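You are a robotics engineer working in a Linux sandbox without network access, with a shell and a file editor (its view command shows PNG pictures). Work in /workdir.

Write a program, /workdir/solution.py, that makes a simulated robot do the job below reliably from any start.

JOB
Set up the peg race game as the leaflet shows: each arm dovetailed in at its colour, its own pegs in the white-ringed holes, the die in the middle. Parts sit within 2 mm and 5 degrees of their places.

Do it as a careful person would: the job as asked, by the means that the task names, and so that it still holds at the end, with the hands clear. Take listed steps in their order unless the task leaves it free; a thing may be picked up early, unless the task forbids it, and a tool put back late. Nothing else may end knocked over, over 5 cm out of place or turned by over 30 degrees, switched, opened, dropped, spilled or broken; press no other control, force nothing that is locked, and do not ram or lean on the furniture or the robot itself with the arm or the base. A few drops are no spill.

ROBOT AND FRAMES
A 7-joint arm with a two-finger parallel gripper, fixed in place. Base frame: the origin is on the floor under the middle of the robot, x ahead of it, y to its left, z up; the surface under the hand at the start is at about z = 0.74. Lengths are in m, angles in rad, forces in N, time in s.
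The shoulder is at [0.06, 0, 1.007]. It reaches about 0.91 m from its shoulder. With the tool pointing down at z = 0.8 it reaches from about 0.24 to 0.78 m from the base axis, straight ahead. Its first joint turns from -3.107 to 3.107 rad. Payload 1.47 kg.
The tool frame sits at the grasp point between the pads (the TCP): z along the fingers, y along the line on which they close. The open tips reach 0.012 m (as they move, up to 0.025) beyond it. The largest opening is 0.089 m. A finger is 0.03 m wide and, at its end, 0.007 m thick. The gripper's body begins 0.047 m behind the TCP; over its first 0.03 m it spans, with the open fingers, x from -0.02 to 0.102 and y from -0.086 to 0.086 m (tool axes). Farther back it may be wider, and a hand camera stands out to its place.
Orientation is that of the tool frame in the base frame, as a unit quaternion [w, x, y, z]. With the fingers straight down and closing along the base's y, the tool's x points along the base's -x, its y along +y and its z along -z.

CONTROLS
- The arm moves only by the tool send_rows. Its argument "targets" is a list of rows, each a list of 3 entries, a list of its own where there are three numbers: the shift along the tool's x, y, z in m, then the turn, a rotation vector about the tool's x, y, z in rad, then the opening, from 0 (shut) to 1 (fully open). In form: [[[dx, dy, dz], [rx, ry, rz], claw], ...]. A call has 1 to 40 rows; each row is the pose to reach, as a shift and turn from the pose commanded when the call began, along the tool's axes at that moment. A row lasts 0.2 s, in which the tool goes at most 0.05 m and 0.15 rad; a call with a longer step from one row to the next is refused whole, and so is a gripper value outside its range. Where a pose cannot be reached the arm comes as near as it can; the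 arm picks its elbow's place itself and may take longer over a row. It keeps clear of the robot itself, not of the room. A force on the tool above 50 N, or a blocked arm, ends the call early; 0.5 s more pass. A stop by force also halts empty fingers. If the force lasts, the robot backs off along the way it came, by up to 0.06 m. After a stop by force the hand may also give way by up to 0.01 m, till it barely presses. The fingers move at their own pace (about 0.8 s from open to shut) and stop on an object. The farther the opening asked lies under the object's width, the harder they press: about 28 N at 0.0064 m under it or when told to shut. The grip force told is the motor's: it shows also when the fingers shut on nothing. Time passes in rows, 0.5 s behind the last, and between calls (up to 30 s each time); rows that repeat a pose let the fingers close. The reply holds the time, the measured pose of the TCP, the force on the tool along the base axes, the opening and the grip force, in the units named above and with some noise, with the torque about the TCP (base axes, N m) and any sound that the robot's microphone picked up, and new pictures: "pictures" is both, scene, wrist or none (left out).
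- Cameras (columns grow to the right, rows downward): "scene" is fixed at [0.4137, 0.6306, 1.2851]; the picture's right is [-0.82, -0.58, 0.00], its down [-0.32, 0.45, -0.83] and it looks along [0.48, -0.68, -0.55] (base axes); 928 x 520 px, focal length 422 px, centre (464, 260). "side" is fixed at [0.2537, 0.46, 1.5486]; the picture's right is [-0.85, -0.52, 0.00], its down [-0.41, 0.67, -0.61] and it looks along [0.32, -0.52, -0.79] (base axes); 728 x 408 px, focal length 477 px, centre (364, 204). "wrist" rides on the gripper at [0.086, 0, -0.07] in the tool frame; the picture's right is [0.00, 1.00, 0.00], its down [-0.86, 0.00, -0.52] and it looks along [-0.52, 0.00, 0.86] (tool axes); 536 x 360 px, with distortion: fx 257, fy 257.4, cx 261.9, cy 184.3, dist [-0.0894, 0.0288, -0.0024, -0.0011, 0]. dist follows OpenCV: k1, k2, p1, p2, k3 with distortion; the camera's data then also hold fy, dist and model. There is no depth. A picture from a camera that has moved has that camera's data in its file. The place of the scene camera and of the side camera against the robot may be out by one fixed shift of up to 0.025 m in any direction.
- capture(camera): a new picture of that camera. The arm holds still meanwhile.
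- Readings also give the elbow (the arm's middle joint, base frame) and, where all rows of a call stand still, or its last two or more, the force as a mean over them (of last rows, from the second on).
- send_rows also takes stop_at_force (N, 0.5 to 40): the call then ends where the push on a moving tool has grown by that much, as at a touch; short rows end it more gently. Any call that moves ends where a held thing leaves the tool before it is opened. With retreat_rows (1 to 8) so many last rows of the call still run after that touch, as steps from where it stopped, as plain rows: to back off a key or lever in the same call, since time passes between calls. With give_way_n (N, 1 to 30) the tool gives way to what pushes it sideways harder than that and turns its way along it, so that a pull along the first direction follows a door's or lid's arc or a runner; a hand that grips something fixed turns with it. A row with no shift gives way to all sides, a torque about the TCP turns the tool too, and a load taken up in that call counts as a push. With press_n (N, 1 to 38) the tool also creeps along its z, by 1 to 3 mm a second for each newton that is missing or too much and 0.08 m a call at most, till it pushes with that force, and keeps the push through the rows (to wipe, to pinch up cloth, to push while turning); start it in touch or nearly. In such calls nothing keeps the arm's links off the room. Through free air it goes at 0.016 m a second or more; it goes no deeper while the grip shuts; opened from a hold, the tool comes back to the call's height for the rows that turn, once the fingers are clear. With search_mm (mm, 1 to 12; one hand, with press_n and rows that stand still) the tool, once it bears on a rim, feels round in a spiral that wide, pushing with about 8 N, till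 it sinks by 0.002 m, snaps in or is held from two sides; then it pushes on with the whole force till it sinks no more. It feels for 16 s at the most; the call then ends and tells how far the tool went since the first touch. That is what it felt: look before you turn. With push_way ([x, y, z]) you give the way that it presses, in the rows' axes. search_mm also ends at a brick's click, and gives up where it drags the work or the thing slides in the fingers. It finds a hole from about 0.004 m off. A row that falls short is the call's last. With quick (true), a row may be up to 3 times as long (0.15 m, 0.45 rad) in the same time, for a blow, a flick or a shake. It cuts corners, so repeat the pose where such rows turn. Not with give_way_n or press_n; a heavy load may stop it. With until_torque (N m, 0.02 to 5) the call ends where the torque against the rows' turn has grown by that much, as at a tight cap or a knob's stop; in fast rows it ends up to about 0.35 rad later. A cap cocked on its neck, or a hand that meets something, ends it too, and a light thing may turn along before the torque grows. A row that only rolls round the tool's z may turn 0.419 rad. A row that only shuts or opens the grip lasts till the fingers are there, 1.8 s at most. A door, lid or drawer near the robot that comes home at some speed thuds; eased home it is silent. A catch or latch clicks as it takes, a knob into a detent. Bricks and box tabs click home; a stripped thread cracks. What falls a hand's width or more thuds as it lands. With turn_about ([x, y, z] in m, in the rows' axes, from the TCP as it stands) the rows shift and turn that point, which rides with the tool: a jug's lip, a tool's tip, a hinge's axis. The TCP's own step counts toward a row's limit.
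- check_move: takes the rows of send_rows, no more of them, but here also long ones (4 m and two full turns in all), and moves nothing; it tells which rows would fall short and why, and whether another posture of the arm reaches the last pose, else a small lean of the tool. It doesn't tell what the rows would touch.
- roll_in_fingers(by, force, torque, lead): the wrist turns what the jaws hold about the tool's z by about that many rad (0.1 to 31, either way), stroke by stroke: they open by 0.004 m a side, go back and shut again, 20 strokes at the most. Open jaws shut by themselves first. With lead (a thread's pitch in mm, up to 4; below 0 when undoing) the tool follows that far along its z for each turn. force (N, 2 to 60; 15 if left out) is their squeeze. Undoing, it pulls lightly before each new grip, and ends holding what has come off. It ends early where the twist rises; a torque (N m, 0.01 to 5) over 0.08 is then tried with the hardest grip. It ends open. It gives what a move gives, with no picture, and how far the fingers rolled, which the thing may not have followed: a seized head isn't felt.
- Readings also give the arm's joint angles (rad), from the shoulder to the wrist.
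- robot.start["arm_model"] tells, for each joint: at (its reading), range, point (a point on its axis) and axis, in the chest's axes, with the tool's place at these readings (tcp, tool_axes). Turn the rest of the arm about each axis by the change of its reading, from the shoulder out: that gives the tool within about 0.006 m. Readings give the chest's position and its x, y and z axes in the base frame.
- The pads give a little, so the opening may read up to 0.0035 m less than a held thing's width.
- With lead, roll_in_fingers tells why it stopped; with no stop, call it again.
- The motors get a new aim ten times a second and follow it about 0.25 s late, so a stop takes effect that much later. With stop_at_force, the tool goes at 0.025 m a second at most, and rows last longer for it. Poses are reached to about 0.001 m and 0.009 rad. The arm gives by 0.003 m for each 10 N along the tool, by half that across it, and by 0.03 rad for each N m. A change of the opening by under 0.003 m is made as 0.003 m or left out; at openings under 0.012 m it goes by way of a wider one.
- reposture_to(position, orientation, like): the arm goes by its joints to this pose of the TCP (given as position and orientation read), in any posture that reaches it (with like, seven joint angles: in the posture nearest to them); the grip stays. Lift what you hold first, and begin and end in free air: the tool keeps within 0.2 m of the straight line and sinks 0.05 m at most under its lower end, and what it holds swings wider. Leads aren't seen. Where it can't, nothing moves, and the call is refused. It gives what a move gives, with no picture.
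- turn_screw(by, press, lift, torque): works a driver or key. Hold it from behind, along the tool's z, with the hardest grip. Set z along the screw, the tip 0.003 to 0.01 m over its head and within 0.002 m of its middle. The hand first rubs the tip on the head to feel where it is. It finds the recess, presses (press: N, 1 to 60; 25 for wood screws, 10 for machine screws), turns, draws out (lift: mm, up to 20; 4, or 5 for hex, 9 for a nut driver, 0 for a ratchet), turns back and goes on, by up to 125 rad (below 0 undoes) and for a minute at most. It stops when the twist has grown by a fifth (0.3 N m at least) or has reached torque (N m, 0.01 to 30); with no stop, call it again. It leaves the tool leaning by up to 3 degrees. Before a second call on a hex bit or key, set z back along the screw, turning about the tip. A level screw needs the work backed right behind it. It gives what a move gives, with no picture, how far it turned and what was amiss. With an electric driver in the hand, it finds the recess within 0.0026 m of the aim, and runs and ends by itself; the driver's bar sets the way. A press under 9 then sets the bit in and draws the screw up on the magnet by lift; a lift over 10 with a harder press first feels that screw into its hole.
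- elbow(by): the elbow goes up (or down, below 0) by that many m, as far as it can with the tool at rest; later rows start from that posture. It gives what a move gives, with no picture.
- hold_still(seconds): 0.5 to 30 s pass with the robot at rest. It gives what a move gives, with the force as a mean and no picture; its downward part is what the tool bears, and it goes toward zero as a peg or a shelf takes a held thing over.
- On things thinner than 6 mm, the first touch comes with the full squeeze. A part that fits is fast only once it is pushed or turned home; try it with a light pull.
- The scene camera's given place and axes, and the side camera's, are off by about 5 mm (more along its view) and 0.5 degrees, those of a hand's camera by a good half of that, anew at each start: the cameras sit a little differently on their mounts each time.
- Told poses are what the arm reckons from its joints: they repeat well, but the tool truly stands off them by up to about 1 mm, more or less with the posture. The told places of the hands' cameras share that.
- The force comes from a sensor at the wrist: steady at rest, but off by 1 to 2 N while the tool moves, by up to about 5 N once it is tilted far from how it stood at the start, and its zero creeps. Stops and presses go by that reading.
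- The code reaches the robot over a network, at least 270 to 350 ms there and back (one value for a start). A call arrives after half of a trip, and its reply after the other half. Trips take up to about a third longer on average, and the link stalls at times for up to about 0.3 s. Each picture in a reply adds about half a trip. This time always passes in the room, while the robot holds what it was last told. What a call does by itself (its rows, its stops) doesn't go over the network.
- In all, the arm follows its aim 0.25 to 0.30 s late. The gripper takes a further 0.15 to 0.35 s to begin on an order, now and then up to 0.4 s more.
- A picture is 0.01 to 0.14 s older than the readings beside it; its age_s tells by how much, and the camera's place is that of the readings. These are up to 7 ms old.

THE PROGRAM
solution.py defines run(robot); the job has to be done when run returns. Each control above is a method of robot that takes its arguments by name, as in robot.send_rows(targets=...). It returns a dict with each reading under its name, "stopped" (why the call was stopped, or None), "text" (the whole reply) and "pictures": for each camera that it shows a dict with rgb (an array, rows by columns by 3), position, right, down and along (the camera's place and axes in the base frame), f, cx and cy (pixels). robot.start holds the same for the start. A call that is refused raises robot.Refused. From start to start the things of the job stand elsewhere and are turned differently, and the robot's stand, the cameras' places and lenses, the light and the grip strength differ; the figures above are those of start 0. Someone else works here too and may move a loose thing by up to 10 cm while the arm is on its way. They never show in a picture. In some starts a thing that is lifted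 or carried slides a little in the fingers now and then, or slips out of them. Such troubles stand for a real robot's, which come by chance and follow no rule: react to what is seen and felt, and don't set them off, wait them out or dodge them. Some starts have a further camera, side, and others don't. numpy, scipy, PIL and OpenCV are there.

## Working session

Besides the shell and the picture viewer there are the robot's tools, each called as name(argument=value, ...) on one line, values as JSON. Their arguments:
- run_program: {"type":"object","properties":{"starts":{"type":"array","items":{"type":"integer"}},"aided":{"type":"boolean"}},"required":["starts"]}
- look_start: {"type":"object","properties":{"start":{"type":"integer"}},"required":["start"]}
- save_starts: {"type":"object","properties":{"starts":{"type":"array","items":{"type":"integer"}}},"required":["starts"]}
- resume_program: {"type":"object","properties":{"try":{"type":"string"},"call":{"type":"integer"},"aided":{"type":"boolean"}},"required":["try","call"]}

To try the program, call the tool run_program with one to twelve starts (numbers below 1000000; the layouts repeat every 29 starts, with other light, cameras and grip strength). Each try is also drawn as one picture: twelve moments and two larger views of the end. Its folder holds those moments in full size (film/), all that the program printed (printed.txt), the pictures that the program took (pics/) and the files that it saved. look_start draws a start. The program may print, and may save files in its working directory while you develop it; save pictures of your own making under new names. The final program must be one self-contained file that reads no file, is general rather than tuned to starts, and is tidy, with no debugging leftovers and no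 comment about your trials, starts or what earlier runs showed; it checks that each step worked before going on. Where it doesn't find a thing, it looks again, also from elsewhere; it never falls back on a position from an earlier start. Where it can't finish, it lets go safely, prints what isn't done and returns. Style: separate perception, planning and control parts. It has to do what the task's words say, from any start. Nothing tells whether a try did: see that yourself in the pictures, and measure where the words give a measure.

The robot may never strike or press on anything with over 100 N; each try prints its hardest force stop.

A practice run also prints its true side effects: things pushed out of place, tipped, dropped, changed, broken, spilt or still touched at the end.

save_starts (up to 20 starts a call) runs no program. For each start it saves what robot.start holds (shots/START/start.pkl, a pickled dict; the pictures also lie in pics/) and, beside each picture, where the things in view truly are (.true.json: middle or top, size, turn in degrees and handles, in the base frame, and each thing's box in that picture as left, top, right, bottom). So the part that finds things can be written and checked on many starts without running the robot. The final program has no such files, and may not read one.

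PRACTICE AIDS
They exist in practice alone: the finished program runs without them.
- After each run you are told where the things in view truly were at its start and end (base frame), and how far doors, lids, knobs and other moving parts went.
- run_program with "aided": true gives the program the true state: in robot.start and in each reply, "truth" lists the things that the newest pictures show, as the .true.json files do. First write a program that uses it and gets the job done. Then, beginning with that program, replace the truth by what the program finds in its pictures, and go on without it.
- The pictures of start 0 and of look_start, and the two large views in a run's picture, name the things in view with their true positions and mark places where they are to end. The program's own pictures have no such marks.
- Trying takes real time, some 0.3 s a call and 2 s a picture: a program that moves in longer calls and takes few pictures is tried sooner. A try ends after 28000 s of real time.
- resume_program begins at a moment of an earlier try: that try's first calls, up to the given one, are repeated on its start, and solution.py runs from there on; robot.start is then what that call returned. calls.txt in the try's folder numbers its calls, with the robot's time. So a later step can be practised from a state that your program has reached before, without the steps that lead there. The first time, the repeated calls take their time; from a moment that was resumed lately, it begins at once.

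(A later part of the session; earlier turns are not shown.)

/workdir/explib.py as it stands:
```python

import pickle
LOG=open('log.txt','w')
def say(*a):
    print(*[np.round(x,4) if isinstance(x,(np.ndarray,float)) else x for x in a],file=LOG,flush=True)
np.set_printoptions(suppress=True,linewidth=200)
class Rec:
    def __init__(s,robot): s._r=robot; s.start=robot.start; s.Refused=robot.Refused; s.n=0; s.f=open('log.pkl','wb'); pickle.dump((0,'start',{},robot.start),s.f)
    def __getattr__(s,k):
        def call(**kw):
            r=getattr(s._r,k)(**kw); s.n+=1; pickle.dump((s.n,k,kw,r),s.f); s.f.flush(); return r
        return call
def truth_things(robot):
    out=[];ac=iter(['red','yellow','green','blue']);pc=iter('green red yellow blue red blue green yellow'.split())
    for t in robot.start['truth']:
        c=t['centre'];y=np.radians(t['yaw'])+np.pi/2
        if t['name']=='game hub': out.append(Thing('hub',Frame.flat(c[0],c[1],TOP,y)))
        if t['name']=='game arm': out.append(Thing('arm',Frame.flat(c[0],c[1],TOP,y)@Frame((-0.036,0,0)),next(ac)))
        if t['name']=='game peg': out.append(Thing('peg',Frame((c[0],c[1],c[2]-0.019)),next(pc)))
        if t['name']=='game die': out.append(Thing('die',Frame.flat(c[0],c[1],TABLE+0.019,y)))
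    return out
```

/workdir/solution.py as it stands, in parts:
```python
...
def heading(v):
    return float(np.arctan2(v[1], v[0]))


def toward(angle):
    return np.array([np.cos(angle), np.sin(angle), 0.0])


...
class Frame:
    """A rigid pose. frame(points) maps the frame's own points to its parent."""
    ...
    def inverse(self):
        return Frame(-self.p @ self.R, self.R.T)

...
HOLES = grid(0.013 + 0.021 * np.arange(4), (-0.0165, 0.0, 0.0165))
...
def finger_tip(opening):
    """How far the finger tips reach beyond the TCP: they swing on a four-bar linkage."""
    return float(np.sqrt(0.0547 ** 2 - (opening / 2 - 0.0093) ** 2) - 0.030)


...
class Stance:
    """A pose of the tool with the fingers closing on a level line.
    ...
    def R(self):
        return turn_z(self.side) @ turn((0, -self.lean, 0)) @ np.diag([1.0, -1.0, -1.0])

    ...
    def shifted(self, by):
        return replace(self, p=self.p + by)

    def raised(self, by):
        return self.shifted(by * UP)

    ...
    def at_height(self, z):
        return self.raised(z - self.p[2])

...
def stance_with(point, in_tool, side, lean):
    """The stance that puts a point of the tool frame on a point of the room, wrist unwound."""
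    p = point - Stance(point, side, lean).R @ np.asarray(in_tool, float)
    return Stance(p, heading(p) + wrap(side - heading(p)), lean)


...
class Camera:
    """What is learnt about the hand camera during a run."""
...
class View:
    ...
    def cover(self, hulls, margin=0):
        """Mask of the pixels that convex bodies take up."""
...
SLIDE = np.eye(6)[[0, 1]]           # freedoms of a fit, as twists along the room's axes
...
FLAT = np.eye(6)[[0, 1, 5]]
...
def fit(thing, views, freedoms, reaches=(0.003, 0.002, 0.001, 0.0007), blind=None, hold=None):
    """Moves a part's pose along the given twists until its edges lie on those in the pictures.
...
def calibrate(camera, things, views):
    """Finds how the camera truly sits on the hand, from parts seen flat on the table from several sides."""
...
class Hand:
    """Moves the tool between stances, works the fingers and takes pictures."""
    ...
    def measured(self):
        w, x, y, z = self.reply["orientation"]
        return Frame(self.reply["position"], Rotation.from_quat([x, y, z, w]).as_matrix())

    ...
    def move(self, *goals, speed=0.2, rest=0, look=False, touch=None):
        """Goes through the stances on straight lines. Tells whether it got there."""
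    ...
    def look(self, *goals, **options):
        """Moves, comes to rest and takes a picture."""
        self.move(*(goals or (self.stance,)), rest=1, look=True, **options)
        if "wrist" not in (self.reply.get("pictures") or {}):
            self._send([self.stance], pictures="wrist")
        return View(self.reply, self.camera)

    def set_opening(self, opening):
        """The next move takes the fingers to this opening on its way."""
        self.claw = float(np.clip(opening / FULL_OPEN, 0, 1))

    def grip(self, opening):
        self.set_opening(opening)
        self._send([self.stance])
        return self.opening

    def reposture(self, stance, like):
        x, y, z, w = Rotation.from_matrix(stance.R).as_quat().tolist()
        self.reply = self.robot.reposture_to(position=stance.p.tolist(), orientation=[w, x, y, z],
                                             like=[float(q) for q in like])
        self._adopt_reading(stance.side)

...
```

View /workdir/start0/pics/000_scene.png

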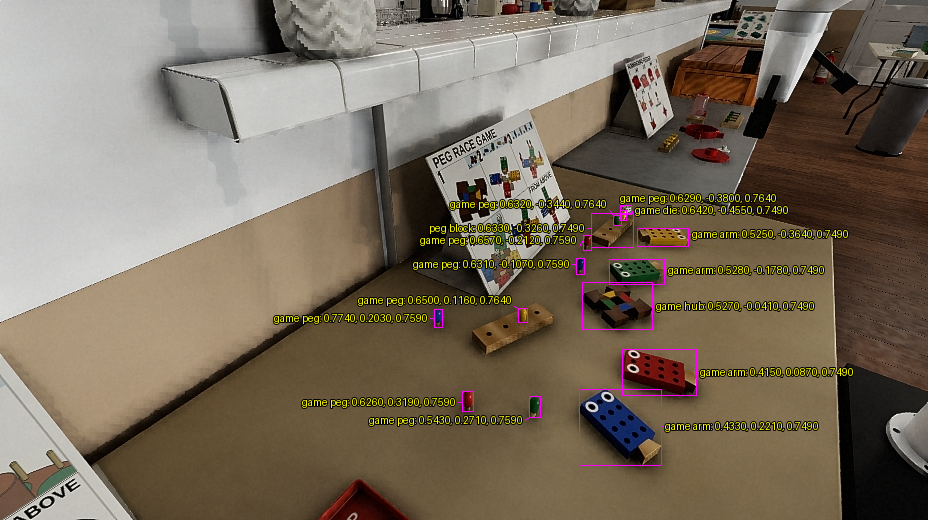

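```bash
cd /workdir && ls v runs runs/006_start0 | head -100; sed -n 1,50p tab.txt; python3 - <<'E'
import pickle
f=open('runs/006_start0/log.pkl','rb')
L=[]
while True:
    try: L.append(pickle.load(f))
    except EOFError: break
print(L[0][3].keys())
print(L[0][3]['arm_model'])
for n in (12,32): print(L[n][1], {k:v for k,v in L[n][2].items() if k!='targets'}, L[n][3]['text'])
print(L[12][3].keys())
E
```

```text
runs:
002_start1
004_start0
005_start0
005_start1
005_start3
006_start0

runs/006_start0:
calls.txt
film
film.png
log.pkl
log.txt
pics
printed.txt
solution.py

v:
a.png
b.png
c.png
side_a.png
wrist_a.png
== 0 [0.4179, -0.2957, 1.0564] ['scene', 'wrist', 'side'] [-0.0, -0.0, 1.0068] [-0.71, -0.052, 0.019, 1.843, 0.002, 1.351, 2.45]
    game arm [0.415, 0.087, 0.749] [0.052, 0.104, 0.018] -76.0  r=0.42 
    game arm [0.525, -0.364, 0.749] [0.052, 0.104, 0.018] 123.0  r=0.64 
    game arm [0.528, -0.178, 0.749] [0.052, 0.104, 0.018] -43.0  r=0.56 
    game arm [0.433, 0.221, 0.749] [0.052, 0.104, 0.018] -112.0  r=0.49 
    game die [0.642, -0.455, 0.749] [0.019, 0.019, 0.019] 57.0  r=0.79 
    game hub [0.527, -0.041, 0.749] [0.09, 0.09, 0.018] -29.0  r=0.53 
    game peg [0.543, 0.271, 0.759] [0.015, 0.015, 0.038] 71.0  r=0.61 
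    game peg [0.626, 0.319, 0.759] [0.015, 0.015, 0.038] 120.0  r=0.70 
    game peg [0.65, 0.116, 0.764] [0.015, 0.015, 0.038] -112.0  r=0.66 
    game peg [0.774, 0.203, 0.759] [0.015, 0.015, 0.038] -136.0  r=0.80 
    game peg [0.657, -0.212, 0.759] [0.015, 0.015, 0.038] -166.0  r=0.69 
    game peg [0.631, -0.107, 0.759] [0.015, 0.015, 0.038] 139.0  r=0.64 
    game peg [0.632, -0.344, 0.764] [0.015, 0.015, 0.038] -94.0  r=0.72 
    game peg [0.629, -0.38, 0.764] [0.015, 0.015, 0.038] -94.0  r=0.73 
    peg block [0.633, -0.326, 0.749] [0.15, 0.045, 0.018] -94.0  r=0.71 
== 1 [0.3638, 0.1464, 0.9929] ['scene', 'wrist', 'side'] [-0.0, -0.0, 1.007] [1.107, -0.564, -0.55, 2.403, -0.3, 1.246, -2.414]
    game arm [0.415, 0.184, 0.749]  -93.0  r=0.45 
    game arm [0.502, -0.239, 0.749]  165.0  r=0.56 
    game arm [0.596, 0.013, 0.749]  68.0  r=0.60 
    game arm [0.508, 0.446, 0.749]  -179.0  r=0.68 
    game die [0.591, -0.368, 0.749] [0.019, 0.019, 0.019] -134.0  r=0.70 
    game hub [0.558, 0.155, 0.749]  -107.0  r=0.58 
    game peg [0.632, 0.507, 0.759]  -83.0  r=0.81 
    game peg [0.617, 0.466, 0.759]  -41.0  r=0.77 
    game peg [0.668, 0.236, 0.759]  149.0  r=0.71 
    game peg [0.86, 0.228, 0.759]  133.0  r=0.89 
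    game peg [0.567, -0.183, 0.759]  16.0  r=0.60 
    game peg [0.564, -0.132, 0.747]  89.0 93 r=0.58 
    game peg [0.73, -0.095, 0.759]  -21.0  r=0.74 
    game peg [0.564, -0.239, 0.759]  -5.0  r=0.61 
    peg block [0.645, 0.36, 0.749]  -90.0  r=0.74 
== 2 [0.3016, -0.3558, 0.9905] ['scene', 'wrist', 'side'] [-0.0, 0.0002, 1.007] [-0.939, -0.147, -0.033, 2.133, -0.007, 1.155, 2.171]
    game arm [0.507, 0.14, 0.749]  -118.0  r=0.53 
    game arm [0.436, -0.4, 0.749]  94.0  r=0.59 
    game arm [0.45, -0.236, 0.749]  72.0  r=0.51 
    game arm [0.651, 0.315, 0.749]  121.0  r=0.72 
    game die [0.51, -0.538, 0.749] [0.019, 0.019, 0.019] -4.0  r=0.74 
    game hub [0.557, -0.028, 0.749]  -145.0  r=0.56 
    game peg [0.871, 0.177, 0.759]  40.0  r=0.89 
    game peg [0.86, 0.126, 0.759]  68.0  r=0.87 
    game peg [0.694, 0.146, 0.764]  -92.0  r=0.71 
    game peg [0.677, 0.04, 0.759]  -109.0  r=0.68 
    game peg [0.653, -0.355, 0.759]  108.0  r=0.74 
    game peg [0.708, -0.26, 0.764]  -91.0  r=0.75 
    game peg [0.695, -0.401, 0.759]  90.0  r=0.80 
    game peg [0.653, -0.287, 0.759]  -174.0  r=0.71 
== 3 [0.3683, -0.1403, 1.0885] ['scene', 'wrist', 'side'] [0.0001, -0.0001, 1.007] [-0.567, -0.471, 0.105, 2.138, 0.049, 1.475, 2.663]
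    game arm [0.501, -0.193, 0.749]  -171.0  r=0.54 
    game arm [0.16, -0.461, 0.749]  -11.0  r=0.49 
dict_keys(['stopped', 'text', 't', 'position', 'orientation', 'contact_force', 'moment', 'opening', 'finger_force', 'joint angles', 'elbow', 'chest position', 'chest axes', 'truth', 'pictures', 'arm_model'])
{'at': [-0.7107, -0.05236, 0.01955, 1.84289, 0.00087, 1.35141, 2.45027], 'range': [[-3.05433, 3.05433], [-2.02458, 2.05949], [-3.05433, 3.05433], [-0.05236, 3.15905], [-3.05433, 3.05433], [-1.65806, 3.10669], [-3.05433, 3.05433]], 'point': [[0.06, 0.0, 0.0], [0.06, 0.0, 0.0], [0.0484, 0.01, 0.2926], [0.0888, -0.0234, 0.2953], [0.3593, -0.2473, 0.2963], [0.3593, -0.2473, 0.2963], [0.4178, -0.2957, 0.1992]], 'axis': [[0.0, 0.0, 1.0], [0.6524, 0.7579, 0.0], [-0.0396, 0.0341, 0.9986], [0.6375, 0.7704, -0.001], [0.7518, -0.6223, -0.2181], [0.6377, 0.7703, -0.0001], [-0.0005, 0.0002, -1.0]], 'slides': [False, False, False, False, False, False, False], 'tcp': [0.4178, -0.2957, 0.0494], 'tool_axes': [[-1.0, 0.0001, 0.0005], [0.0001, 1.0, 0.0002], [-0.0005, 0.0002, -1.0]]}
send_rows {'stop_at_force': 3} t: 33.9
position: [0.2935, -0.2162, 0.7684]
orientation: [0.0, 0.991, -0.132, 0.001]
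contact_force: [0.0, -0.4, 0.1]
moment: [-0.01, 0.03, 0.0]
opening: 0.034
finger_force: 28.2
joint angles: [1.119, 0.161, -1.782, 2.78, 0.393, 0.422, -0.763]
elbow: [0.1221, 0.0099, 1.2982]
joints allow a turn about the tool's z of: [4.363, -2.443]
chest position: [-0.0, -0.0, 1.0068]
chest axes: [[1.0, 0.0, 0.0], [0.0, 1.0, 0.0], [0.0, 0.0, 1.0]]
stopped in row 1: the force on the tool changed by as much as was asked; the commanded pose now lies on the row's line, as far along as the tool got
send_rows {'stop_at_force': 3} t: 68.4
position: [0.3647, -0.1268, 0.7816]
orientation: [-0.001, -0.612, 0.791, -0.001]
contact_force: [-0.1, -0.1, -0.5]
moment: [0.01, -0.03, -0.01]
opening: 0.052
finger_force: 27.7
joint angles: [1.321, 0.635, -1.585, 2.669, 1.005, 0.777, 0.71]
elbow: [0.1541, 0.155, 1.243]
joints allow a turn about the tool's z of: [2.443, -4.363]
chest position: [-0.0, -0.0, 1.0068]
chest axes: [[1.0, 0.0, 0.0], [0.0, 1.0, 0.0], [0.0, 0.0, 1.0]]
stopped in row 5: the force on the tool changed by as much as was asked; the commanded pose now lies on the row's line, as far along as the tool got
dict_keys(['stopped', 'text', 't', 'position', 'orientation', 'contact_force', 'moment', 'opening', 'finger_force', 'joint angles', 'elbow', "joints allow a turn about the tool's z of", 'chest position', 'chest axes', 'stopped in row 1', 'truth', 'pictures'])
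```

```bash
cd /workdir && cat > exp4.py <<'E'
def run(robot):
    robot=Rec(robot); cam=Camera(); h=Hand(robot,cam)
    az=0.0
    h.reposture(Stance(np.array([0.42,-0.03,1.0]),az,0.4),[az,-0.6,0,2.5,0,0.8,0])
    base=Stance(np.array([0.5,0.0,0.85]),0.5,0.5)
    h.move(base,rest=1)
    def st(tag): say(robot.n,tag,'cmd',(h.aim.p-base.p)*1000,'got',(h.measured.p-base.p)*1000,'err',(h.measured.p-h.aim.p)*1000,'rot',Rotation.from_matrix(h.measured.R@h.aim.R.T).as_rotvec()*1000,h.joints,h.reply['t'])
    st('base')
    for k in range(3): h.move(base); st('zero')
    robot.hold_still(seconds=2); h.move(base); st('zero')
    for ax in (0,1):
        e=np.eye(3)[ax]
        for k in list(range(1,7))+list(range(5,-7,-1)): h.move(base.shifted(e*0.0003*k)); st('small%d'%ax)
    for dx,dy in [(0,0),(0,0),(0,0),(0.3,0),(0.6,0),(0.6,0.3),(0.6,0.6),(0,0),(-0.3,-0.3)]:
        s=base.shifted(np.array([dx,dy,0])/1000)
        h.move(s.raised(0.012)); st('up'); h.move(s,speed=0.03); st('   down')
    for k in range(8): h.move(base.raised(-0.002*k),speed=0.01); st('creep')
    h.move(base)
    for k in range(8): h.move(base.raised(-0.002*k),speed=0.01,touch=3); st('creep touch')
E
cat src/10* src/20* src/50* explib.py exp4.py > solution.py
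```

```text
(no output)
```

run_program(starts=[0], aided=true)

```text
start 0: the program ran to its end; ended at 90 s after 78 calls; force stops 0; side effects: none; picture: runs/007_start0/film.png
truly, at the start (base frame, m): game hub middle [0.527, -0.041, 0.749], turned -29.0 degrees; game arm middle [0.415, 0.087, 0.749], turned -76.0 degrees; game arm middle [0.525, -0.364, 0.749], turned 123.0 degrees; game arm middle [0.528, -0.178, 0.749], turned -43.0 degrees; game arm middle [0.433, 0.221, 0.749], turned -112.0 degrees; game peg middle [0.543, 0.271, 0.759], turned 71.0 degrees; game peg middle [0.626, 0.319, 0.759], turned 120.0 degrees; game peg middle [0.65, 0.116, 0.764], turned -112.0 degrees; game peg middle [0.774, 0.203, 0.759], turned -136.0 degrees; game peg middle [0.657, -0.212, 0.759], turned -166.0 degrees; game peg middle [0.631, -0.107, 0.759], turned 139.0 degrees; game peg middle [0.632, -0.344, 0.764], turned -94.0 degrees; game peg middle [0.629, -0.38, 0.764], turned -94.0 degrees; game die middle [0.642, -0.455, 0.749], turned 57.0 degrees; peg block middle [0.633, -0.326, 0.749], turned -94.0 degrees
truly, at the end (base frame, m): game hub middle [0.527, -0.041, 0.749], turned -29.0 degrees; game arm middle [0.415, 0.087, 0.749], turned -76.0 degrees; game arm middle [0.525, -0.364, 0.749], turned 123.0 degrees; game arm middle [0.528, -0.178, 0.749], turned -43.0 degrees; game arm middle [0.433, 0.221, 0.749], turned -112.0 degrees; game peg middle [0.543, 0.271, 0.759], turned 71.0 degrees; game peg middle [0.626, 0.319, 0.759], turned 120.0 degrees; game peg middle [0.65, 0.116, 0.764], turned -112.0 degrees; game peg middle [0.774, 0.203, 0.759], turned -136.0 degrees; game peg middle [0.657, -0.212, 0.759], turned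 -166.0 degrees; game peg middle [0.631, -0.107, 0.759], turned 139.0 degrees; game peg middle [0.632, -0.344, 0.764], turned -94.0 degrees; game peg middle [0.629, -0.38, 0.764], turned -94.0 degrees; game die middle [0.642, -0.455, 0.749], turned 57.0 degrees; peg block middle [0.656, 0.132, 0.749], turned -112.0 degrees; game leaflet middle [0.834, -0.115, 0.873], turned -87.0 degrees
```

```bash
cd /workdir && cat runs/007_start0/log.txt | sed -E 's/([0-9]\.[0-9]{2})[0-9]+/\1/g; s/ +/ /g' | cut -c1-150
```

```text
2 base cmd [0. 0. 0.] got [ 0.8 -0.6 0.6] err [ 0.8 -0.6 0.6] rot [-4.65 0.34 -0.53] [ 1.14 -0.16 -1.15 2.64 0.66 0.15 -1.16] 5.8
3 zero cmd [0. 0. 0.] got [ 0.7 -0.4 0.6] err [ 0.7 -0.4 0.6] rot [-4.65 0.34 -0.53] [ 1.14 -0.16 -1.15 2.64 0.66 0.15 -1.16] 6.8
4 zero cmd [0. 0. 0.] got [ 0.7 -0.4 0.6] err [ 0.7 -0.4 0.6] rot [-4.65 0.34 -0.53] [ 1.14 -0.16 -1.15 2.64 0.66 0.15 -1.16] 7.8
5 zero cmd [0. 0. 0.] got [ 0.7 -0.4 0.6] err [ 0.7 -0.4 0.6] rot [-4.65 0.34 -0.53] [ 1.14 -0.16 -1.15 2.64 0.66 0.15 -1.16] 8.9
7 zero cmd [0. 0. 0.] got [ 0.7 -0.4 0.6] err [ 0.7 -0.4 0.6] rot [-4.65 0.34 -0.53] [ 1.14 -0.16 -1.15 2.64 0.66 0.15 -1.16] 12.9
8 small0 cmd [0.3 0. 0. ] got [ 0.7 -0.4 0.6] err [ 0.4 -0.4 0.6] rot [-4.65 0.34 -0.53] [ 1.14 -0.16 -1.15 2.64 0.66 0.15 -1.16] 13.9
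9 small0 cmd [0.6 0. 0. ] got [ 0.7 -0.4 0.6] err [ 0.1 -0.4 0.6] rot [-4.65 0.34 -0.53] [ 1.14 -0.16 -1.15 2.64 0.66 0.15 -1.16] 14.9
10 small0 cmd [0.9 0. 0. ] got [1.7 0.2 0.9] err [0.8 0.2 0.9] rot [-4.65 0.34 -0.53] [ 1.15 -0.15 -1.16 2.64 0.66 0.15 -1.17] 15.9
11 small0 cmd [1.2 0. 0. ] got [1.6 0.2 0.8] err [0.4 0.2 0.8] rot [-4.65 0.34 -0.53] [ 1.15 -0.15 -1.16 2.64 0.66 0.15 -1.17] 17.1
12 small0 cmd [1.5 0. 0. ] got [ 2.4 -0.6 0.8] err [ 0.9 -0.6 0.8] rot [-2.77 0.82 -0.05 ] [ 1.16 -0.15 -1.16 2.64 0.67 0.16 -1.17] 18.1
13 small0 cmd [1.8 0. 0. ] got [ 2.3 -0.5 0.7] err [ 0.5 -0.5 0.7] rot [-4.65 0.34 -0.53] [ 1.16 -0.15 -1.16 2.64 0.67 0.16 -1.17] 19.1
14 small0 cmd [1.5 0. 0. ] got [ 2.4 -0.5 0.8] err [ 0.9 -0.5 0.8] rot [-4.65 0.34 -0.53] [ 1.16 -0.15 -1.16 2.64 0.67 0.16 -1.17] 20.2
15 small0 cmd [1.2 0. 0. ] got [ 2.4 -0.5 0.8] err [ 1.2 -0.5 0.8] rot [-4.65 0.34 -0.53] [ 1.16 -0.15 -1.16 2.64 0.67 0.16 -1.17] 21.2
16 small0 cmd [0.9 0. 0. ] got [ 2.4 -0.5 0.8] err [ 1.5 -0.5 0.8] rot [-4.65 0.34 -0.53] [ 1.16 -0.15 -1.16 2.64 0.67 0.16 -1.17] 22.3
17 small0 cmd [0.6 0. 0. ] got [ 2.4 -0.5 0.8] err [ 1.8 -0.5 0.8] rot [-4.65 0.34 -0.53] [ 1.16 -0.15 -1.16 2.64 0.67 0.16 -1.17] 23.3
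18 small0 cmd [0.3 0. 0. ] got [ 0.8 -0.2 0.8] err [ 0.5 -0.2 0.8] rot [-4.65 0.34 -0.53] [ 1.14 -0.16 -1.15 2.64 0.66 0.15 -1.16] 24.4
19 small0 cmd [0. 0. 0.] got [ 0.9 -0.2 0.8] err [ 0.9 -0.2 0.8] rot [-4.65 0.34 -0.53] [ 1.14 -0.16 -1.15 2.64 0.66 0.15 -1.16] 25.5
20 small0 cmd [-0.3 0. 0. ] got [ 0.9 -0.2 0.8] err [ 1.2 -0.2 0.8] rot [-4.65 0.34 -0.53] [ 1.14 -0.16 -1.15 2.64 0.66 0.15 -1.16] 26.5
21 small0 cmd [-0.6 0. 0. ] got [ 0.9 -0.2 0.8] err [ 1.5 -0.2 0.8] rot [-4.65 0.34 -0.53] [ 1.14 -0.16 -1.15 2.64 0.66 0.15 -1.16] 27.5
22 small0 cmd [-0.9 0. 0. ] got [-0.2 -0.6 0.7] err [ 0.7 -0.6 0.7] rot [-4.65 0.34 -0.53] [ 1.13 -0.16 -1.14 2.65 0.65 0.15 -1.16] 28.6
23 small0 cmd [-1.2 0. 0. ] got [-0.1 -0.7 0.7] err [ 1.1 -0.7 0.7] rot [-4.65 0.34 -0.53] [ 1.13 -0.16 -1.14 2.65 0.65 0.15 -1.16] 29.6
24 small0 cmd [-1.5 0. 0. ] got [-0.1 -0.8 0.7] err [ 1.4 -0.8 0.7] rot [-4.65 0.34 -0.53] [ 1.13 -0.16 -1.14 2.65 0.65 0.15 -1.16] 30.6
25 small0 cmd [-1.8 0. 0. ] got [-0.1 -0.8 0.7] err [ 1.7 -0.8 0.7] rot [-4.65 0.34 -0.53] [ 1.13 -0.16 -1.14 2.65 0.65 0.15 -1.16] 31.7
26 small1 cmd [0. 0.3 0. ] got [ 0.8 -0.6 0.9] err [ 0.8 -0.9 0.9] rot [-4.65 0.34 -0.53] [ 1.14 -0.16 -1.15 2.64 0.66 0.15 -1.16] 32.7
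27 small1 cmd [0. 0.6 0. ] got [ 0.7 -0.4 0.8] err [ 0.7 -1. 0.8] rot [-4.65 0.34 -0.53] [ 1.14 -0.16 -1.15 2.64 0.66 0.15 -1.16] 33.8
28 small1 cmd [0. 0.9 0. ] got [ 0.7 -0.4 0.8] err [ 0.7 -1.3 0.8] rot [-4.65 0.34 -0.53] [ 1.14 -0.16 -1.15 2.64 0.66 0.15 -1.16] 35.0
29 small1 cmd [0. 1.2 0. ] got [1.6 0.3 0.9] err [ 1.6 -0.9 0.9] rot [-4.65 0.34 -0.53] [ 1.15 -0.15 -1.15 2.64 0.66 0.15 -1.16] 36.0
30 small1 cmd [0. 1.5 0. ] got [1.2 1.3 0.7] err [ 1.2 -0.2 0.7] rot [-4.65 0.34 -0.53] [ 1.14 -0.15 -1.15 2.64 0.66 0.15 -1.16] 37.1
31 small1 cmd [0. 1.8 0. ] got [1.3 1.3 0.7] err [ 1.3 -0.5 0.7] rot [-4.65 0.34 -0.53] [ 1.15 -0.15 -1.15 2.64 0.66 0.15 -1.16] 38.2
32 small1 cmd [0. 1.5 0. ] got [1.3 1.3 0.7] err [ 1.3 -0.2 0.7] rot [-4.65 0.34 -0.53] [ 1.15 -0.15 -1.15 2.64 0.66 0.15 -1.16] 39.3
33 small1 cmd [0. 1.2 0. ] got [1.3 1.3 0.7] err [1.3 0.1 0.7] rot [-4.65 0.34 -0.53] [ 1.15 -0.15 -1.15 2.64 0.66 0.15 -1.16] 40.3
34 small1 cmd [0. 0.9 0. ] got [1.8 0.5 1. ] err [ 1.8 -0.4 1. ] rot [-2.77 0.82 -0.05 ] [ 1.15 -0.15 -1.15 2.64 0.66 0.15 -1.17] 41.4
35 small1 cmd [0. 0.6 0. ] got [1.7 0.4 0.9] err [ 1.7 -0.2 0.9] rot [-4.65 0.34 -0.53] [ 1.15 -0.15 -1.15 2.64 0.66 0.15 -1.16] 42.5
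36 small1 cmd [0. 0.3 0. ] got [ 0.8 -0.1 1. ] err [ 0.8 -0.4 1. ] rot [-4.65 0.34 -0.53] [ 1.14 -0.16 -1.15 2.64 0.66 0.15 -1.16] 43.5
37 small1 cmd [0. 0. 0.] got [ 0.9 -0.2 1.1] err [ 0.9 -0.2 1.1] rot [-4.65 0.34 -0.53] [ 1.14 -0.16 -1.15 2.64 0.66 0.15 -1.16] 44.5
38 small1 cmd [ 0. -0.3 0. ] got [ 1.5 -0.9 0.8] err [ 1.5 -0.6 0.8] rot [-2.77 0.82 -0.05 ] [ 1.15 -0.15 -1.16 2.64 0.66 0.16 -1.17] 45.6
39 small1 cmd [ 0. -0.6 0. ] got [ 1.4 -1. 0.7] err [ 1.4 -0.4 0.7] rot [-4.65 0.34 -0.53] [ 1.15 -0.15 -1.15 2.64 0.66 0.16 -1.17] 46.7
40 small1 cmd [ 0. -0.9 0. ] got [ 1.4 -1. 0.8] err [ 1.4 -0.1 0.8] rot [-4.65 0.34 -0.53] [ 1.15 -0.15 -1.15 2.64 0.66 0.16 -1.17] 47.7
41 small1 cmd [ 0. -1.2 0. ] got [ 1.4 -1. 0.8] err [1.4 0.2 0.8] rot [-4.65 0.34 -0.53] [ 1.15 -0.15 -1.15 2.64 0.66 0.16 -1.17] 48.8
42 small1 cmd [ 0. -1.5 0. ] got [ 1.1 -2.5 0.8] err [ 1.1 -1. 0.8] rot [-2.77 0.82 -0.05 ] [ 1.14 -0.16 -1.16 2.64 0.66 0.16 -1.17] 49.8
43 small1 cmd [ 0. -1.8 0. ] got [ 1.1 -2.5 0.9] err [ 1.1 -0.7 0.9] rot [-4.65 0.34 -0.53] [ 1.14 -0.16 -1.16 2.64 0.66 0.16 -1.17] 50.8
44 up cmd [ 0. 0. 12.] got [ 1.4 -0.4 12.8] err [ 1.4 -0.4 0.8] rot [-5.13 2.22 -0.41] [ 0.97 -0.18 -1.00 2.65 0.52 0.18 -1.05] 51.9
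45 down cmd [0. 0. 0.] got [ 1.5 -0.4 1.3] err [ 1.5 -0.4 1.3] rot [-2.77 0.82 -0.05 ] [ 1.14 -0.15 -1.14 2.64 0.66 0.16 -1.17] 53.1
46 up cmd [ 0. 0. 12.] got [ 1.6 -0.8 13. ] err [ 1.6 -0.8 1. ] rot [-5.13 2.22 -0.41] [ 0.97 -0.18 -1.00 2.65 0.53 0.18 -1.05] 54.2
47 down cmd [0. 0. 0.] got [ 1.4 -0.7 1.2] err [ 1.4 -0.7 1.2] rot [-2.29 0.94 -1.93 ] [ 1.13 -0.15 -1.14 2.64 0.67 0.16 -1.17] 55.5
48 up cmd [ 0. 0. 12.] got [ 1.2 -0.8 12.8] err [ 1.2 -0.8 0.8] rot [-5.13 2.22 -0.41] [ 0.96 -0.18 -0.99 2.65 0.53 0.18 -1.05] 56.6
49 down cmd [0. 0. 0.] got [ 1.3 -0.4 0.5] err [ 1.3 -0.4 0.5] rot [-2.29 0.94 -1.93 ] [ 1.14 -0.15 -1.14 2.64 0.68 0.16 -1.18] 57.9
50 up cmd [ 0.3 0. 12. ] got [ 1.3 -0.7 12.4] err [ 1. -0.7 0.4] rot [-4.65 2.34 -2.28] [ 0.97 -0.18 -0.99 2.65 0.54 0.18 -1.06] 59.0
51 down cmd [0.3 0. 0. ] got [1.6 0.1 0.7] err [1.3 0.1 0.7] rot [-2.77 0.82 -0.05 ] [ 1.13 -0.15 -1.14 2.64 0.69 0.16 -1.19 ] 60.3
52 up cmd [ 0.6 0. 12. ] got [ 1.5 -0.6 13. ] err [ 0.9 -0.6 1. ] rot [-5.13 2.22 -0.41] [ 0.96 -0.18 -0.98 2.65 0.54 0.18 -1.06] 61.4
53 down cmd [0.6 0. 0. ] got [ 2.1 -0.8 1.1] err [ 1.5 -0.8 1.1] rot [-2.77 0.82 -0.05 ] [ 1.13 -0.14 -1.14 2.63 0.69 0.16 -1.19] 62.6
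54 up cmd [ 0.6 0.3 12. ] got [ 1.3 -0.3 12.7] err [ 0.7 -0.6 0.7] rot [-4.65 2.34 -2.28] [ 0.96 -0.18 -0.98 2.65 0.54 0.18 -1.06] 63.7
55 down cmd [0.6 0.3 0. ] got [ 1.5 -0.4 1.1] err [ 0.9 -0.7 1.1] rot [-2.77 0.82 -0.05 ] [ 1.12 -0.14 -1.13 2.64 0.7 0.16 -1.19] 64.9
56 up cmd [ 0.6 0.6 12. ] got [ 1.3 -0.3 12.9] err [ 0.7 -0.9 0.9] rot [-5.13 2.22 -0.41] [ 0.95 -0.18 -0.98 2.65 0.54 0.18 -1.06] 66.0
57 down cmd [0.6 0.6 0. ] got [1.6 0. 1.4] err [ 1. -0.6 1.4] rot [-2.29 0.94 -1.93 ] [ 1.11 -0.14 -1.11 2.64 0.69 0.16 -1.19] 67.3
58 up cmd [ 0. 0. 12.] got [ 1.1 -1. 12.8] err [ 1.1 -1. 0.8] rot [-5.13 2.22 -0.41] [ 0.95 -0.18 -0.97 2.65 0.55 0.18 -1.07 ] 68.3
59 down cmd [0. 0. 0.] got [ 1.5 -0.9 1.2] err [ 1.5 -0.9 1.2] rot [-2.29 0.94 -1.93 ] [ 1.11 -0.14 -1.12 2.63 0.70 0.16 -1.20] 69.6
60 up cmd [-0.3 -0.3 12. ] got [ 0.5 -1. 12.6] err [ 0.8 -0.7 0.6] rot [-5.13 2.22 -0.41] [ 0.94 -0.18 -0.97 2.65 0.54 0.18 -1.07 ] 70.7
61 down cmd [-0.3 -0.3 0. ] got [ 0.7 -1.1 1.4] err [ 1. -0.8 1.4] rot [-2.77 0.82 -0.05 ] [ 1.10 -0.15 -1.11 2.64 0.69 0.16 -1.19] 71.9
62 creep cmd [0. 0. 0.] got [ 0.6 -1. 1.2] err [ 0.6 -1. 1.2] rot [-4.65 0.34 -0.53] [ 1.10 -0.15 -1.10 2.64 0.69 0.16 -1.19] 72.9
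63 creep cmd [ 0. 0. -2.] got [ 0.7 -1. -0.5] err [ 0.7 -1. 1.5] rot [-2.77 0.82 -0.05 ] [ 1.13 -0.14 -1.13 2.64 0.72 0.16 -1.22 ] 73.9
64 creep cmd [ 0. 0. -4.] got [ 0.6 -1. -2.7] err [ 0.6 -1. 1.3] rot [-4.65 0.34 -0.53] [ 1.17 -0.13 -1.16 2.63 0.75 0.16 -1.24] 75.0
65 creep cmd [ 0. 0. -6.] got [ 0.7 -1.2 -4.7] err [ 0.7 -1.2 1.3] rot [-4.65 0.34 -0.53] [ 1.20 -0.12 -1.20 2.63 0.79 0.16 -1.27] 76.0
66 creep cmd [ 0. 0. -8.] got [ 0.5 -1.2 -6.5] err [ 0.5 -1.2 1.5] rot [-2.29 0.94 -1.93 ] [ 1.25 -0.12 -1.23 2.63 0.82 0.16 -1.30] 77.1
67 creep cmd [ 0. 0. -10.] got [ 0.8 -1. -8.4] err [ 0.8 -1. 1.6] rot [-2.29 0.94 -1.93 ] [ 1.29 -0.11 -1.27 2.62 0.86 0.16 -1.33] 78.1
68 creep cmd [ 0. 0. -12.] got [ 1.1 -1. -10.4] err [ 1.1 -1. 1.6] rot [-4.65 0.34 -0.53] [ 1.31 -0.08 -1.29 2.61 0.94 0.18 -1.39] 79.2
69 creep cmd [ 0. 0. -14.] got [ 0.4 -0.4 -13.4] err [ 0.4 -0.4 0.6] rot [-2.77 0.82 -0.05 ] [ 1.38 -0.05 -1.36 2.60 1.01 0.19 -1.45] 80.3
71 creep touch cmd [0. 0. 0.] got [ 1.1 -0.8 0.9] err [ 1.1 -0.8 0.9] rot [-4.65 0.34 -0.53] [ 1.10 -0.14 -1.10 2.63 0.71 0.17 -1.21] 82.6
72 creep touch cmd [ 0. 0. -2.] got [ 1.2 -0.7 -1.1] err [ 1.2 -0.7 0.9] rot [-4.65 0.34 -0.53] [ 1.13 -0.13 -1.13 2.63 0.75 0.16 -1.23] 83.6
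73 creep touch cmd [ 0. 0. -4.] got [ 0.9 -1.1 -3.9] err [ 0.9 -1.1 0.1] rot [-2.29 0.94 -1.93 ] [ 1.18 -0.12 -1.17 2.63 0.79 0.16 -1.27] 84.7
74 creep touch cmd [ 0. 0. -6.] got [ 0.9 -0.8 -6. ] err [ 0.9 -0.8 0. ] rot [-2.29 0.94 -1.93 ] [ 1.21 -0.11 -1.20 2.62 0.83 0.16 -1.30] 85.7
75 creep touch cmd [ 0. 0. -8.] got [ 1.1 -1. -7.7] err [ 1.1 -1. 0.3] rot [-2.77 0.82 -0.05 ] [ 1.25 -0.10 -1.24 2.62 0.87 0.17 -1.33] 86.8
76 creep touch cmd [ 0. 0. -10.] got [ 0.9 -1. -9.4] err [ 0.9 -1. 0.6] rot [-4.65 0.34 -0.53] [ 1.29 -0.09 -1.27 2.61 0.90 0.17 -1.36] 87.8
77 creep touch cmd [ 0. 0. -12.] got [ 0.9 -1.1 -11.3] err [ 0.9 -1.1 0.7] rot [-2.29 0.94 -1.93 ] [ 1.33 -0.08 -1.31 2.61 0.95 0.18 -1.40] 88.9
78 creep touch cmd [ 0. 0. -14.] got [ 0.5 -0.5 -13.9] err [ 0.5 -0.5 0.1] rot [-2.77 0.82 -0.05 ] [ 1.41 -0.04 -1.38 2.60 1.03 0.20 -1.47] 90.0
```

```bash
cd /workdir && cat > logs.py <<'E'
import pickle
def load(d):
    f=open(f'/workdir/runs/{d}/log.pkl','rb'); L=[]
    while True:
        try: L.append(pickle.load(f))
        except EOFError: break
    return L
E
python3 - <<'E'
from logs import *
import numpy as np
np.set_printoptions(suppress=True,linewidth=200)
L=load('007_start0')
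q0=np.array(L[2][3]['joint angles']); p0=np.array(L[2][3]['position']); e0=np.array(L[2][3]['elbow'])
for n,k,kw,r in L[2:44]:
    print(n,np.round((np.array(r['joint angles'])-q0)*1000).astype(int),np.round((np.array(r['position'])-p0)*1000,1),np.round((np.array(r['elbow'])-e0)*1000,1),r['contact_force'])
print(L[10][3]['text'])
print(L[1][3]['text'])
E
```

```text
2 [0 0 0 0 0 0 0] [0. 0. 0.] [0. 0. 0.] [-0.4, 0.2, -0.4]
3 [ 0  0  0  0  0 -2  0] [-0.1  0.2  0. ] [0. 0. 0.] [-0.5, 0.0, -0.4]
4 [ 0  0  0  0  0 -2  0] [-0.1  0.2  0. ] [0. 0. 0.] [-0.4, 0.0, -0.4]
5 [ 0  0  0  0  0 -2  0] [-0.1  0.2  0. ] [0. 0. 0.] [-0.5, 0.2, -0.4]
6 [ 0  0  0  0  0 -2  0] [-0.1  0.2  0. ] [0. 0. 0.] [-0.3, 0.1, -0.4]
7 [ 0  0  0  0  0 -2  0] [-0.1  0.2  0. ] [0. 0. 0.] [-0.5, 0.1, -0.4]
8 [ 0  0  0  0  0 -2  0] [-0.1  0.2  0. ] [0. 0. 0.] [-0.2, 0.1, -0.3]
9 [ 0  0  0  0  0 -2  0] [-0.1  0.2  0. ] [0. 0. 0.] [-0.3, 0.0, -0.3]
10 [10  4 -7 -4  7  0 -3] [0.9 0.8 0.3] [1.1 0.9 0.1] [-0.4, 0.0, -0.3]
11 [10  4 -7 -4  7  0 -3] [0.8 0.8 0.2] [1.1 0.9 0.1] [-0.3, 0.1, -0.3]
12 [ 15   6 -15  -7  12   2  -8] [1.6 0.  0.2] [1.1 0.9 0.1] [-0.4, 0.1, -0.3]
13 [ 15   6 -14  -7  10   2  -7] [1.5 0.1 0.1] [1.1 0.9 0.1] [-0.2, 0.0, -0.3]
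14 [ 15   6 -14  -7  10   2  -7] [1.6 0.1 0.2] [1.1 0.9 0.1] [-0.3, 0.1, -0.3]
15 [ 15   6 -14  -7  10   2  -7] [1.6 0.1 0.2] [1.1 0.9 0.1] [-0.3, 0.1, -0.3]
16 [ 15   6 -14  -7  10   2  -7] [1.6 0.1 0.2] [1.1 0.9 0.1] [-0.4, 0.1, -0.3]
17 [ 15   6 -14  -7  10   2  -7] [1.6 0.1 0.2] [1.1 0.9 0.1] [-0.3, 0.0, -0.3]
18 [-2  0  2  0  0 -2  2] [0.  0.4 0.2] [-0.1  0.   0.2] [-0.4, 0.3, -0.3]
19 [-2  0  2  0  0 -2  2] [0.1 0.4 0.2] [-0.1  0.   0.2] [-0.3, 0.4, -0.4]
20 [-2  0  2  0  0 -2  2] [0.1 0.4 0.2] [-0.1  0.   0.2] [-0.2, 0.3, -0.4]
21 [-2  0  2  0  0 -2  2] [0.1 0.4 0.2] [-0.1  0.   0.2] [-0.3, 0.3, -0.5]
22 [-11  -3   9   3  -7  -2   6] [-1.   0.   0.1] [-1.1 -1.1  0.2] [-0.2, 0.4, -0.3]
23 [-11  -3   9   3  -7  -2   6] [-0.9 -0.1  0.1] [-1.1 -1.1  0.2] [0.0, 0.3, -0.3]
24 [-11  -3   9   3  -7  -2   6] [-0.9 -0.2  0.1] [-1.1 -1.1  0.2] [-0.1, 0.4, -0.3]
25 [-11  -3   9   3  -7  -2   6] [-0.9 -0.2  0.1] [-1.1 -1.1  0.2] [0.0, 0.4, -0.4]
26 [-2  0  2  0  0 -2  2] [0.  0.  0.3] [-0.3 -0.3  0.2] [-0.2, 0.3, -0.3]
27 [-2  0  2  0  0 -2  2] [-0.1  0.2  0.2] [-0.3 -0.3  0.2] [-0.2, 0.2, -0.4]
28 [-2  0  2  0  0 -2  2] [-0.1  0.2  0.2] [-0.3 -0.3  0.2] [-0.1, 0.1, -0.4]
29 [ 8  4 -5 -4  7  0 -1] [0.8 0.9 0.3] [ 1.   1.  -0.1] [-0.3, 0.3, -0.4]
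30 [ 1  2  2  0  3 -2  4] [0.4 1.9 0.1] [-0.1 -0.1  0. ] [-0.1, 0.2, -0.4]
31 [ 3  2  2  0  3 -2  4] [0.5 1.9 0.1] [-0.1 -0.1  0. ] [-0.3, 0.3, -0.4]
32 [ 3  2  2  0  3 -2  4] [0.5 1.9 0.1] [-0.1 -0.1  0. ] [-0.2, 0.3, -0.5]
33 [ 3  2  2  0  3 -2  4] [0.5 1.9 0.1] [-0.1 -0.1  0. ] [-0.1, 0.2, -0.4]
34 [ 8  4 -5 -4  7  0 -3] [1.  1.1 0.4] [1.1 0.9 0. ] [-0.2, 0.3, -0.7]
35 [ 8  4 -5 -4  7  0 -1] [0.9 1.  0.3] [1.1 0.9 0. ] [-0.2, 0.3, -0.5]
36 [-2  0  2  0  0 -2  2] [0.  0.5 0.4] [-0.3 -0.1  0. ] [-0.2, 0.2, -0.4]
37 [-2  0  2  0  0 -2  2] [0.1 0.4 0.5] [-0.3 -0.1  0. ] [-0.3, 0.2, -0.5]
38 [ 5  2 -7 -4  3  2 -3] [ 0.7 -0.3  0.2] [0.9 0.  0.1] [-0.4, 0.4, -0.5]
39 [ 5  2 -5 -4  3  2 -3] [ 0.6 -0.4  0.1] [0.9 0.  0.1] [-0.5, 0.3, -0.3]
40 [ 5  2 -5 -4  3  2 -3] [ 0.6 -0.4  0.2] [0.9 0.  0.1] [-0.4, 0.1, -0.6]
41 [ 5  2 -5 -4  3  2 -3] [ 0.6 -0.4  0.2] [0.9 0.  0.1] [-0.5, 0.1, -0.4]
42 [ 0  0 -7 -4  1  3 -5] [ 0.3 -1.9  0.2] [ 0.1 -1.   0.1] [-0.4, 0.3, -0.5]
43 [ 0  0 -7 -4  1  3 -5] [ 0.3 -1.9  0.3] [ 0.1 -1.   0.1] [-0.3, 0.3, -0.6]
t: 15.9
position: [0.5017, 0.0002, 0.8509]
orientation: [-0.059, 0.939, 0.24, 0.239]
contact_force: [-0.4, 0.0, -0.3]
moment: [0.0, -0.07, -0.01]
opening: 0.0887
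finger_force: 0.1
joint angles: [1.157, -0.157, -1.161, 2.644, 0.667, 0.159, -1.171]
elbow: [0.0942, -0.042, 1.3]
joints allow a turn about the tool's z of: [4.363, -3.316]
chest position: [-0.0, -0.0, 1.0068]
chest axes: [[1.0, 0.0, 0.0], [0.0, 1.0, 0.0], [0.0, 0.0, 1.0]]
t: 3.7
position: [0.4194, -0.03, 0.9994]
orientation: [-0.001, 0.98, 0.001, 0.198]
contact_force: [-0.1, 0.0, -0.3]
moment: [-0.01, -0.04, -0.01]
opening: 0.0887
finger_force: 0.0
joint angles: [0.113, -0.717, -0.201, 2.686, -0.148, 0.768, 0.019]
elbow: [-0.0921, -0.028, 1.2621]
chest position: [-0.0, -0.0, 1.0068]
chest axes: [[1.0, 0.0, 0.0], [0.0, 1.0, 0.0], [0.0, 0.0, 1.0]]
```

```bash
cd /workdir && cat > exp5.py <<'E'
def run(robot):
    robot=Rec(robot); cam=Camera(); h=Hand(robot,cam); T=truth_things(robot)
    hub=T[0]; arms={t.colour:t for t in T if t.kind=='arm'}; pegs=[t for t in T if t.kind=='peg']
    def st(tag): say(robot.n,tag,'err',(h.measured.p-h.aim.p)*1000,'p',h.measured.p,'F',h.reply['contact_force'],'open',h.opening,h.reply['finger_force'],'stop',h.reply['stopped'])
    az=heading(hub.middle)
    h.reposture(Stance(np.array([0.42,-0.03,1.0]),az,0.4),[az,-0.6,0,2.5,0,0.8,0]); say(h.joints)
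    vs=[h.look()]; cam.table_tint=vs[0].tint
    for s,l,z in((2.1,0.3,0.08),(0,0.5,0.05),(-2.1,0.0,0.07)):
        vs.append(h.look(stance_with(hub.middle,(0,0,z),az+s,l))); st('cal')
    calibrate(cam,[hub]+list(arms.values()),vs); say('mount',cam.mount*1000)
    peg=pegs[0]; arm=arms['green']; LEAN=0.6
    def grasp(pose,side): return stance_with(pose((0,0,0.031)),(0.002,0,finger_tip(0.015)-0.008),side,LEAN)
    side=heading(peg.middle)
    g=grasp(peg.pose,side); h.set_opening(0.03); h.move(h.stance.at_height(0.88)); v=h.look(g.at_height(0.88),g.raised(0.03)); f=fit(peg,[v],SLIDE); say('peg',peg.pose.p,f.pose.p,f.count,f.share); peg.pose=f.pose
    g=grasp(peg.pose,side); v=h.look(g,touch=4); st('peg down'); f=fit(peg,[v],SLIDE); say('peg',f.pose.p,f.count,f.share)
    h.grip(0); st('grip'); inh=h.measured.inverse@peg.pose
    v=h.look(g.raised(0.05)); 
    def inhand(v):
        tw=np.array([[*v.tool.R[:,1],0,0,0],[*toward(h.stance.side),0,0,0]])
        f=fit(replace(peg,pose=v.tool@inh),[v],tw); 
        return f
    f=inhand(v); say('in hand',inh.p*1000,(v.tool.inverse@f.pose).p*1000,f.count,f.share)
    side=heading(arm.middle)
    hole=lambda: arm.pose@Frame(HOLES[9])
    g=grasp(hole(),side); h.move(g.raised(0.05))
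    for off in [(0,0),(0,0),(0,0.5),(0,-0.5),(0,1),(0,-1),(0.5,0),(-0.5,0),(1,0),(-1,0),(0,1.5),(1.5,0),(-1.5,0),(0,2),(0,0)]:
        v=h.look(g.raised(0.004))
        a=inhand(v); inh=v.tool.inverse@a.pose
        b=fit(arm,[v],FLAT,blind=v.hidden|v.cover([replace(peg,pose=a.pose).hull],2)); arm.pose=b.pose
        e=a.pose.p-hole().p
        say('  hover',e*1000,'inh',inh.p*1000,a.count,a.share,b.count,b.share,arm.pose.p,np.degrees(arm.pose.yaw))
        s=h.stance.shifted(-e*(1,1,0)+np.array([off[0],off[1],0])/1000)
        h.move(s.raised(-e[2]+0.001),speed=0.02); pre=(h.measured@inh).p-hole().p
        ok=h.move(s.raised(-e[2]-0.006),speed=0.01,touch=3); st('try'); post=(h.measured@inh).p-hole().p
        say('   => OFF',off,'pre',pre*1000,'post',post*1000,ok)
        if not ok: h.look()
        g=s.raised(-e[2]); h.move(h.stance.at_height(g.p[2]+0.004),speed=0.03)
    ok=h.move(g.raised(-0.015),speed=0.01,touch=8); st('home'); say((h.measured@inh).p-hole().p); h.look(); h.grip(0.025); h.look(h.stance.raised(0.05))
E
cat src/10* src/20* src/50* explib.py exp5.py > solution.py
```

```text
(no output)
```

run_program(starts=[0], aided=true)

```text
start 0: the program ran to its end; ended at 126 s after 77 calls; force stops 0; side effects: none; picture: runs/008_start0/film.png
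truly, at the start (base frame, m): game hub middle [0.527, -0.041, 0.749], turned -29.0 degrees; game arm middle [0.415, 0.087, 0.749], turned -76.0 degrees; game arm middle [0.525, -0.364, 0.749], turned 123.0 degrees; game arm middle [0.528, -0.178, 0.749], turned -43.0 degrees; game arm middle [0.433, 0.221, 0.749], turned -112.0 degrees; game peg middle [0.543, 0.271, 0.759], turned 71.0 degrees; game peg middle [0.626, 0.319, 0.759], turned 120.0 degrees; game peg middle [0.65, 0.116, 0.764], turned -112.0 degrees; game peg middle [0.774, 0.203, 0.759], turned -136.0 degrees; game peg middle [0.657, -0.212, 0.759], turned -166.0 degrees; game peg middle [0.631, -0.107, 0.759], turned 139.0 degrees; game peg middle [0.632, -0.344, 0.764], turned -94.0 degrees; game peg middle [0.629, -0.38, 0.764], turned -94.0 degrees; game die middle [0.642, -0.455, 0.749], turned 57.0 degrees; peg block middle [0.633, -0.326, 0.749], turned -94.0 degrees
truly, at the end (base frame, m): game hub middle [0.527, -0.041, 0.749], turned -29.0 degrees; game arm middle [0.415, 0.087, 0.749], turned -76.0 degrees; game arm middle [0.525, -0.364, 0.749], turned 123.0 degrees; game arm middle [0.523, -0.186, 0.749], turned -51.0 degrees; game arm middle [0.433, 0.221, 0.749], turned -112.0 degrees; game peg middle [0.564, -0.175, 0.764], turned 27.0 degrees; game peg middle [0.626, 0.319, 0.759], turned 120.0 degrees; game peg middle [0.65, 0.116, 0.764], turned -112.0 degrees; game peg middle [0.774, 0.203, 0.759], turned -136.0 degrees; game peg middle [0.657, -0.212, 0.759], turned -166.0 degrees; game peg middle [0.631, -0.107, 0.759], turned 139.0 degrees; game peg middle [0.632, -0.344, 0.764], turned -94.0 degrees; game peg middle [0.629, -0.38, 0.764], turned -94.0 degrees; game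 die middle [0.642, -0.455, 0.749], turned 57.0 degrees; peg block middle [0.633, -0.326, 0.749], turned -94.0 degrees; game leaflet middle [0.834, -0.115, 0.873], turned -87.0 degrees
```

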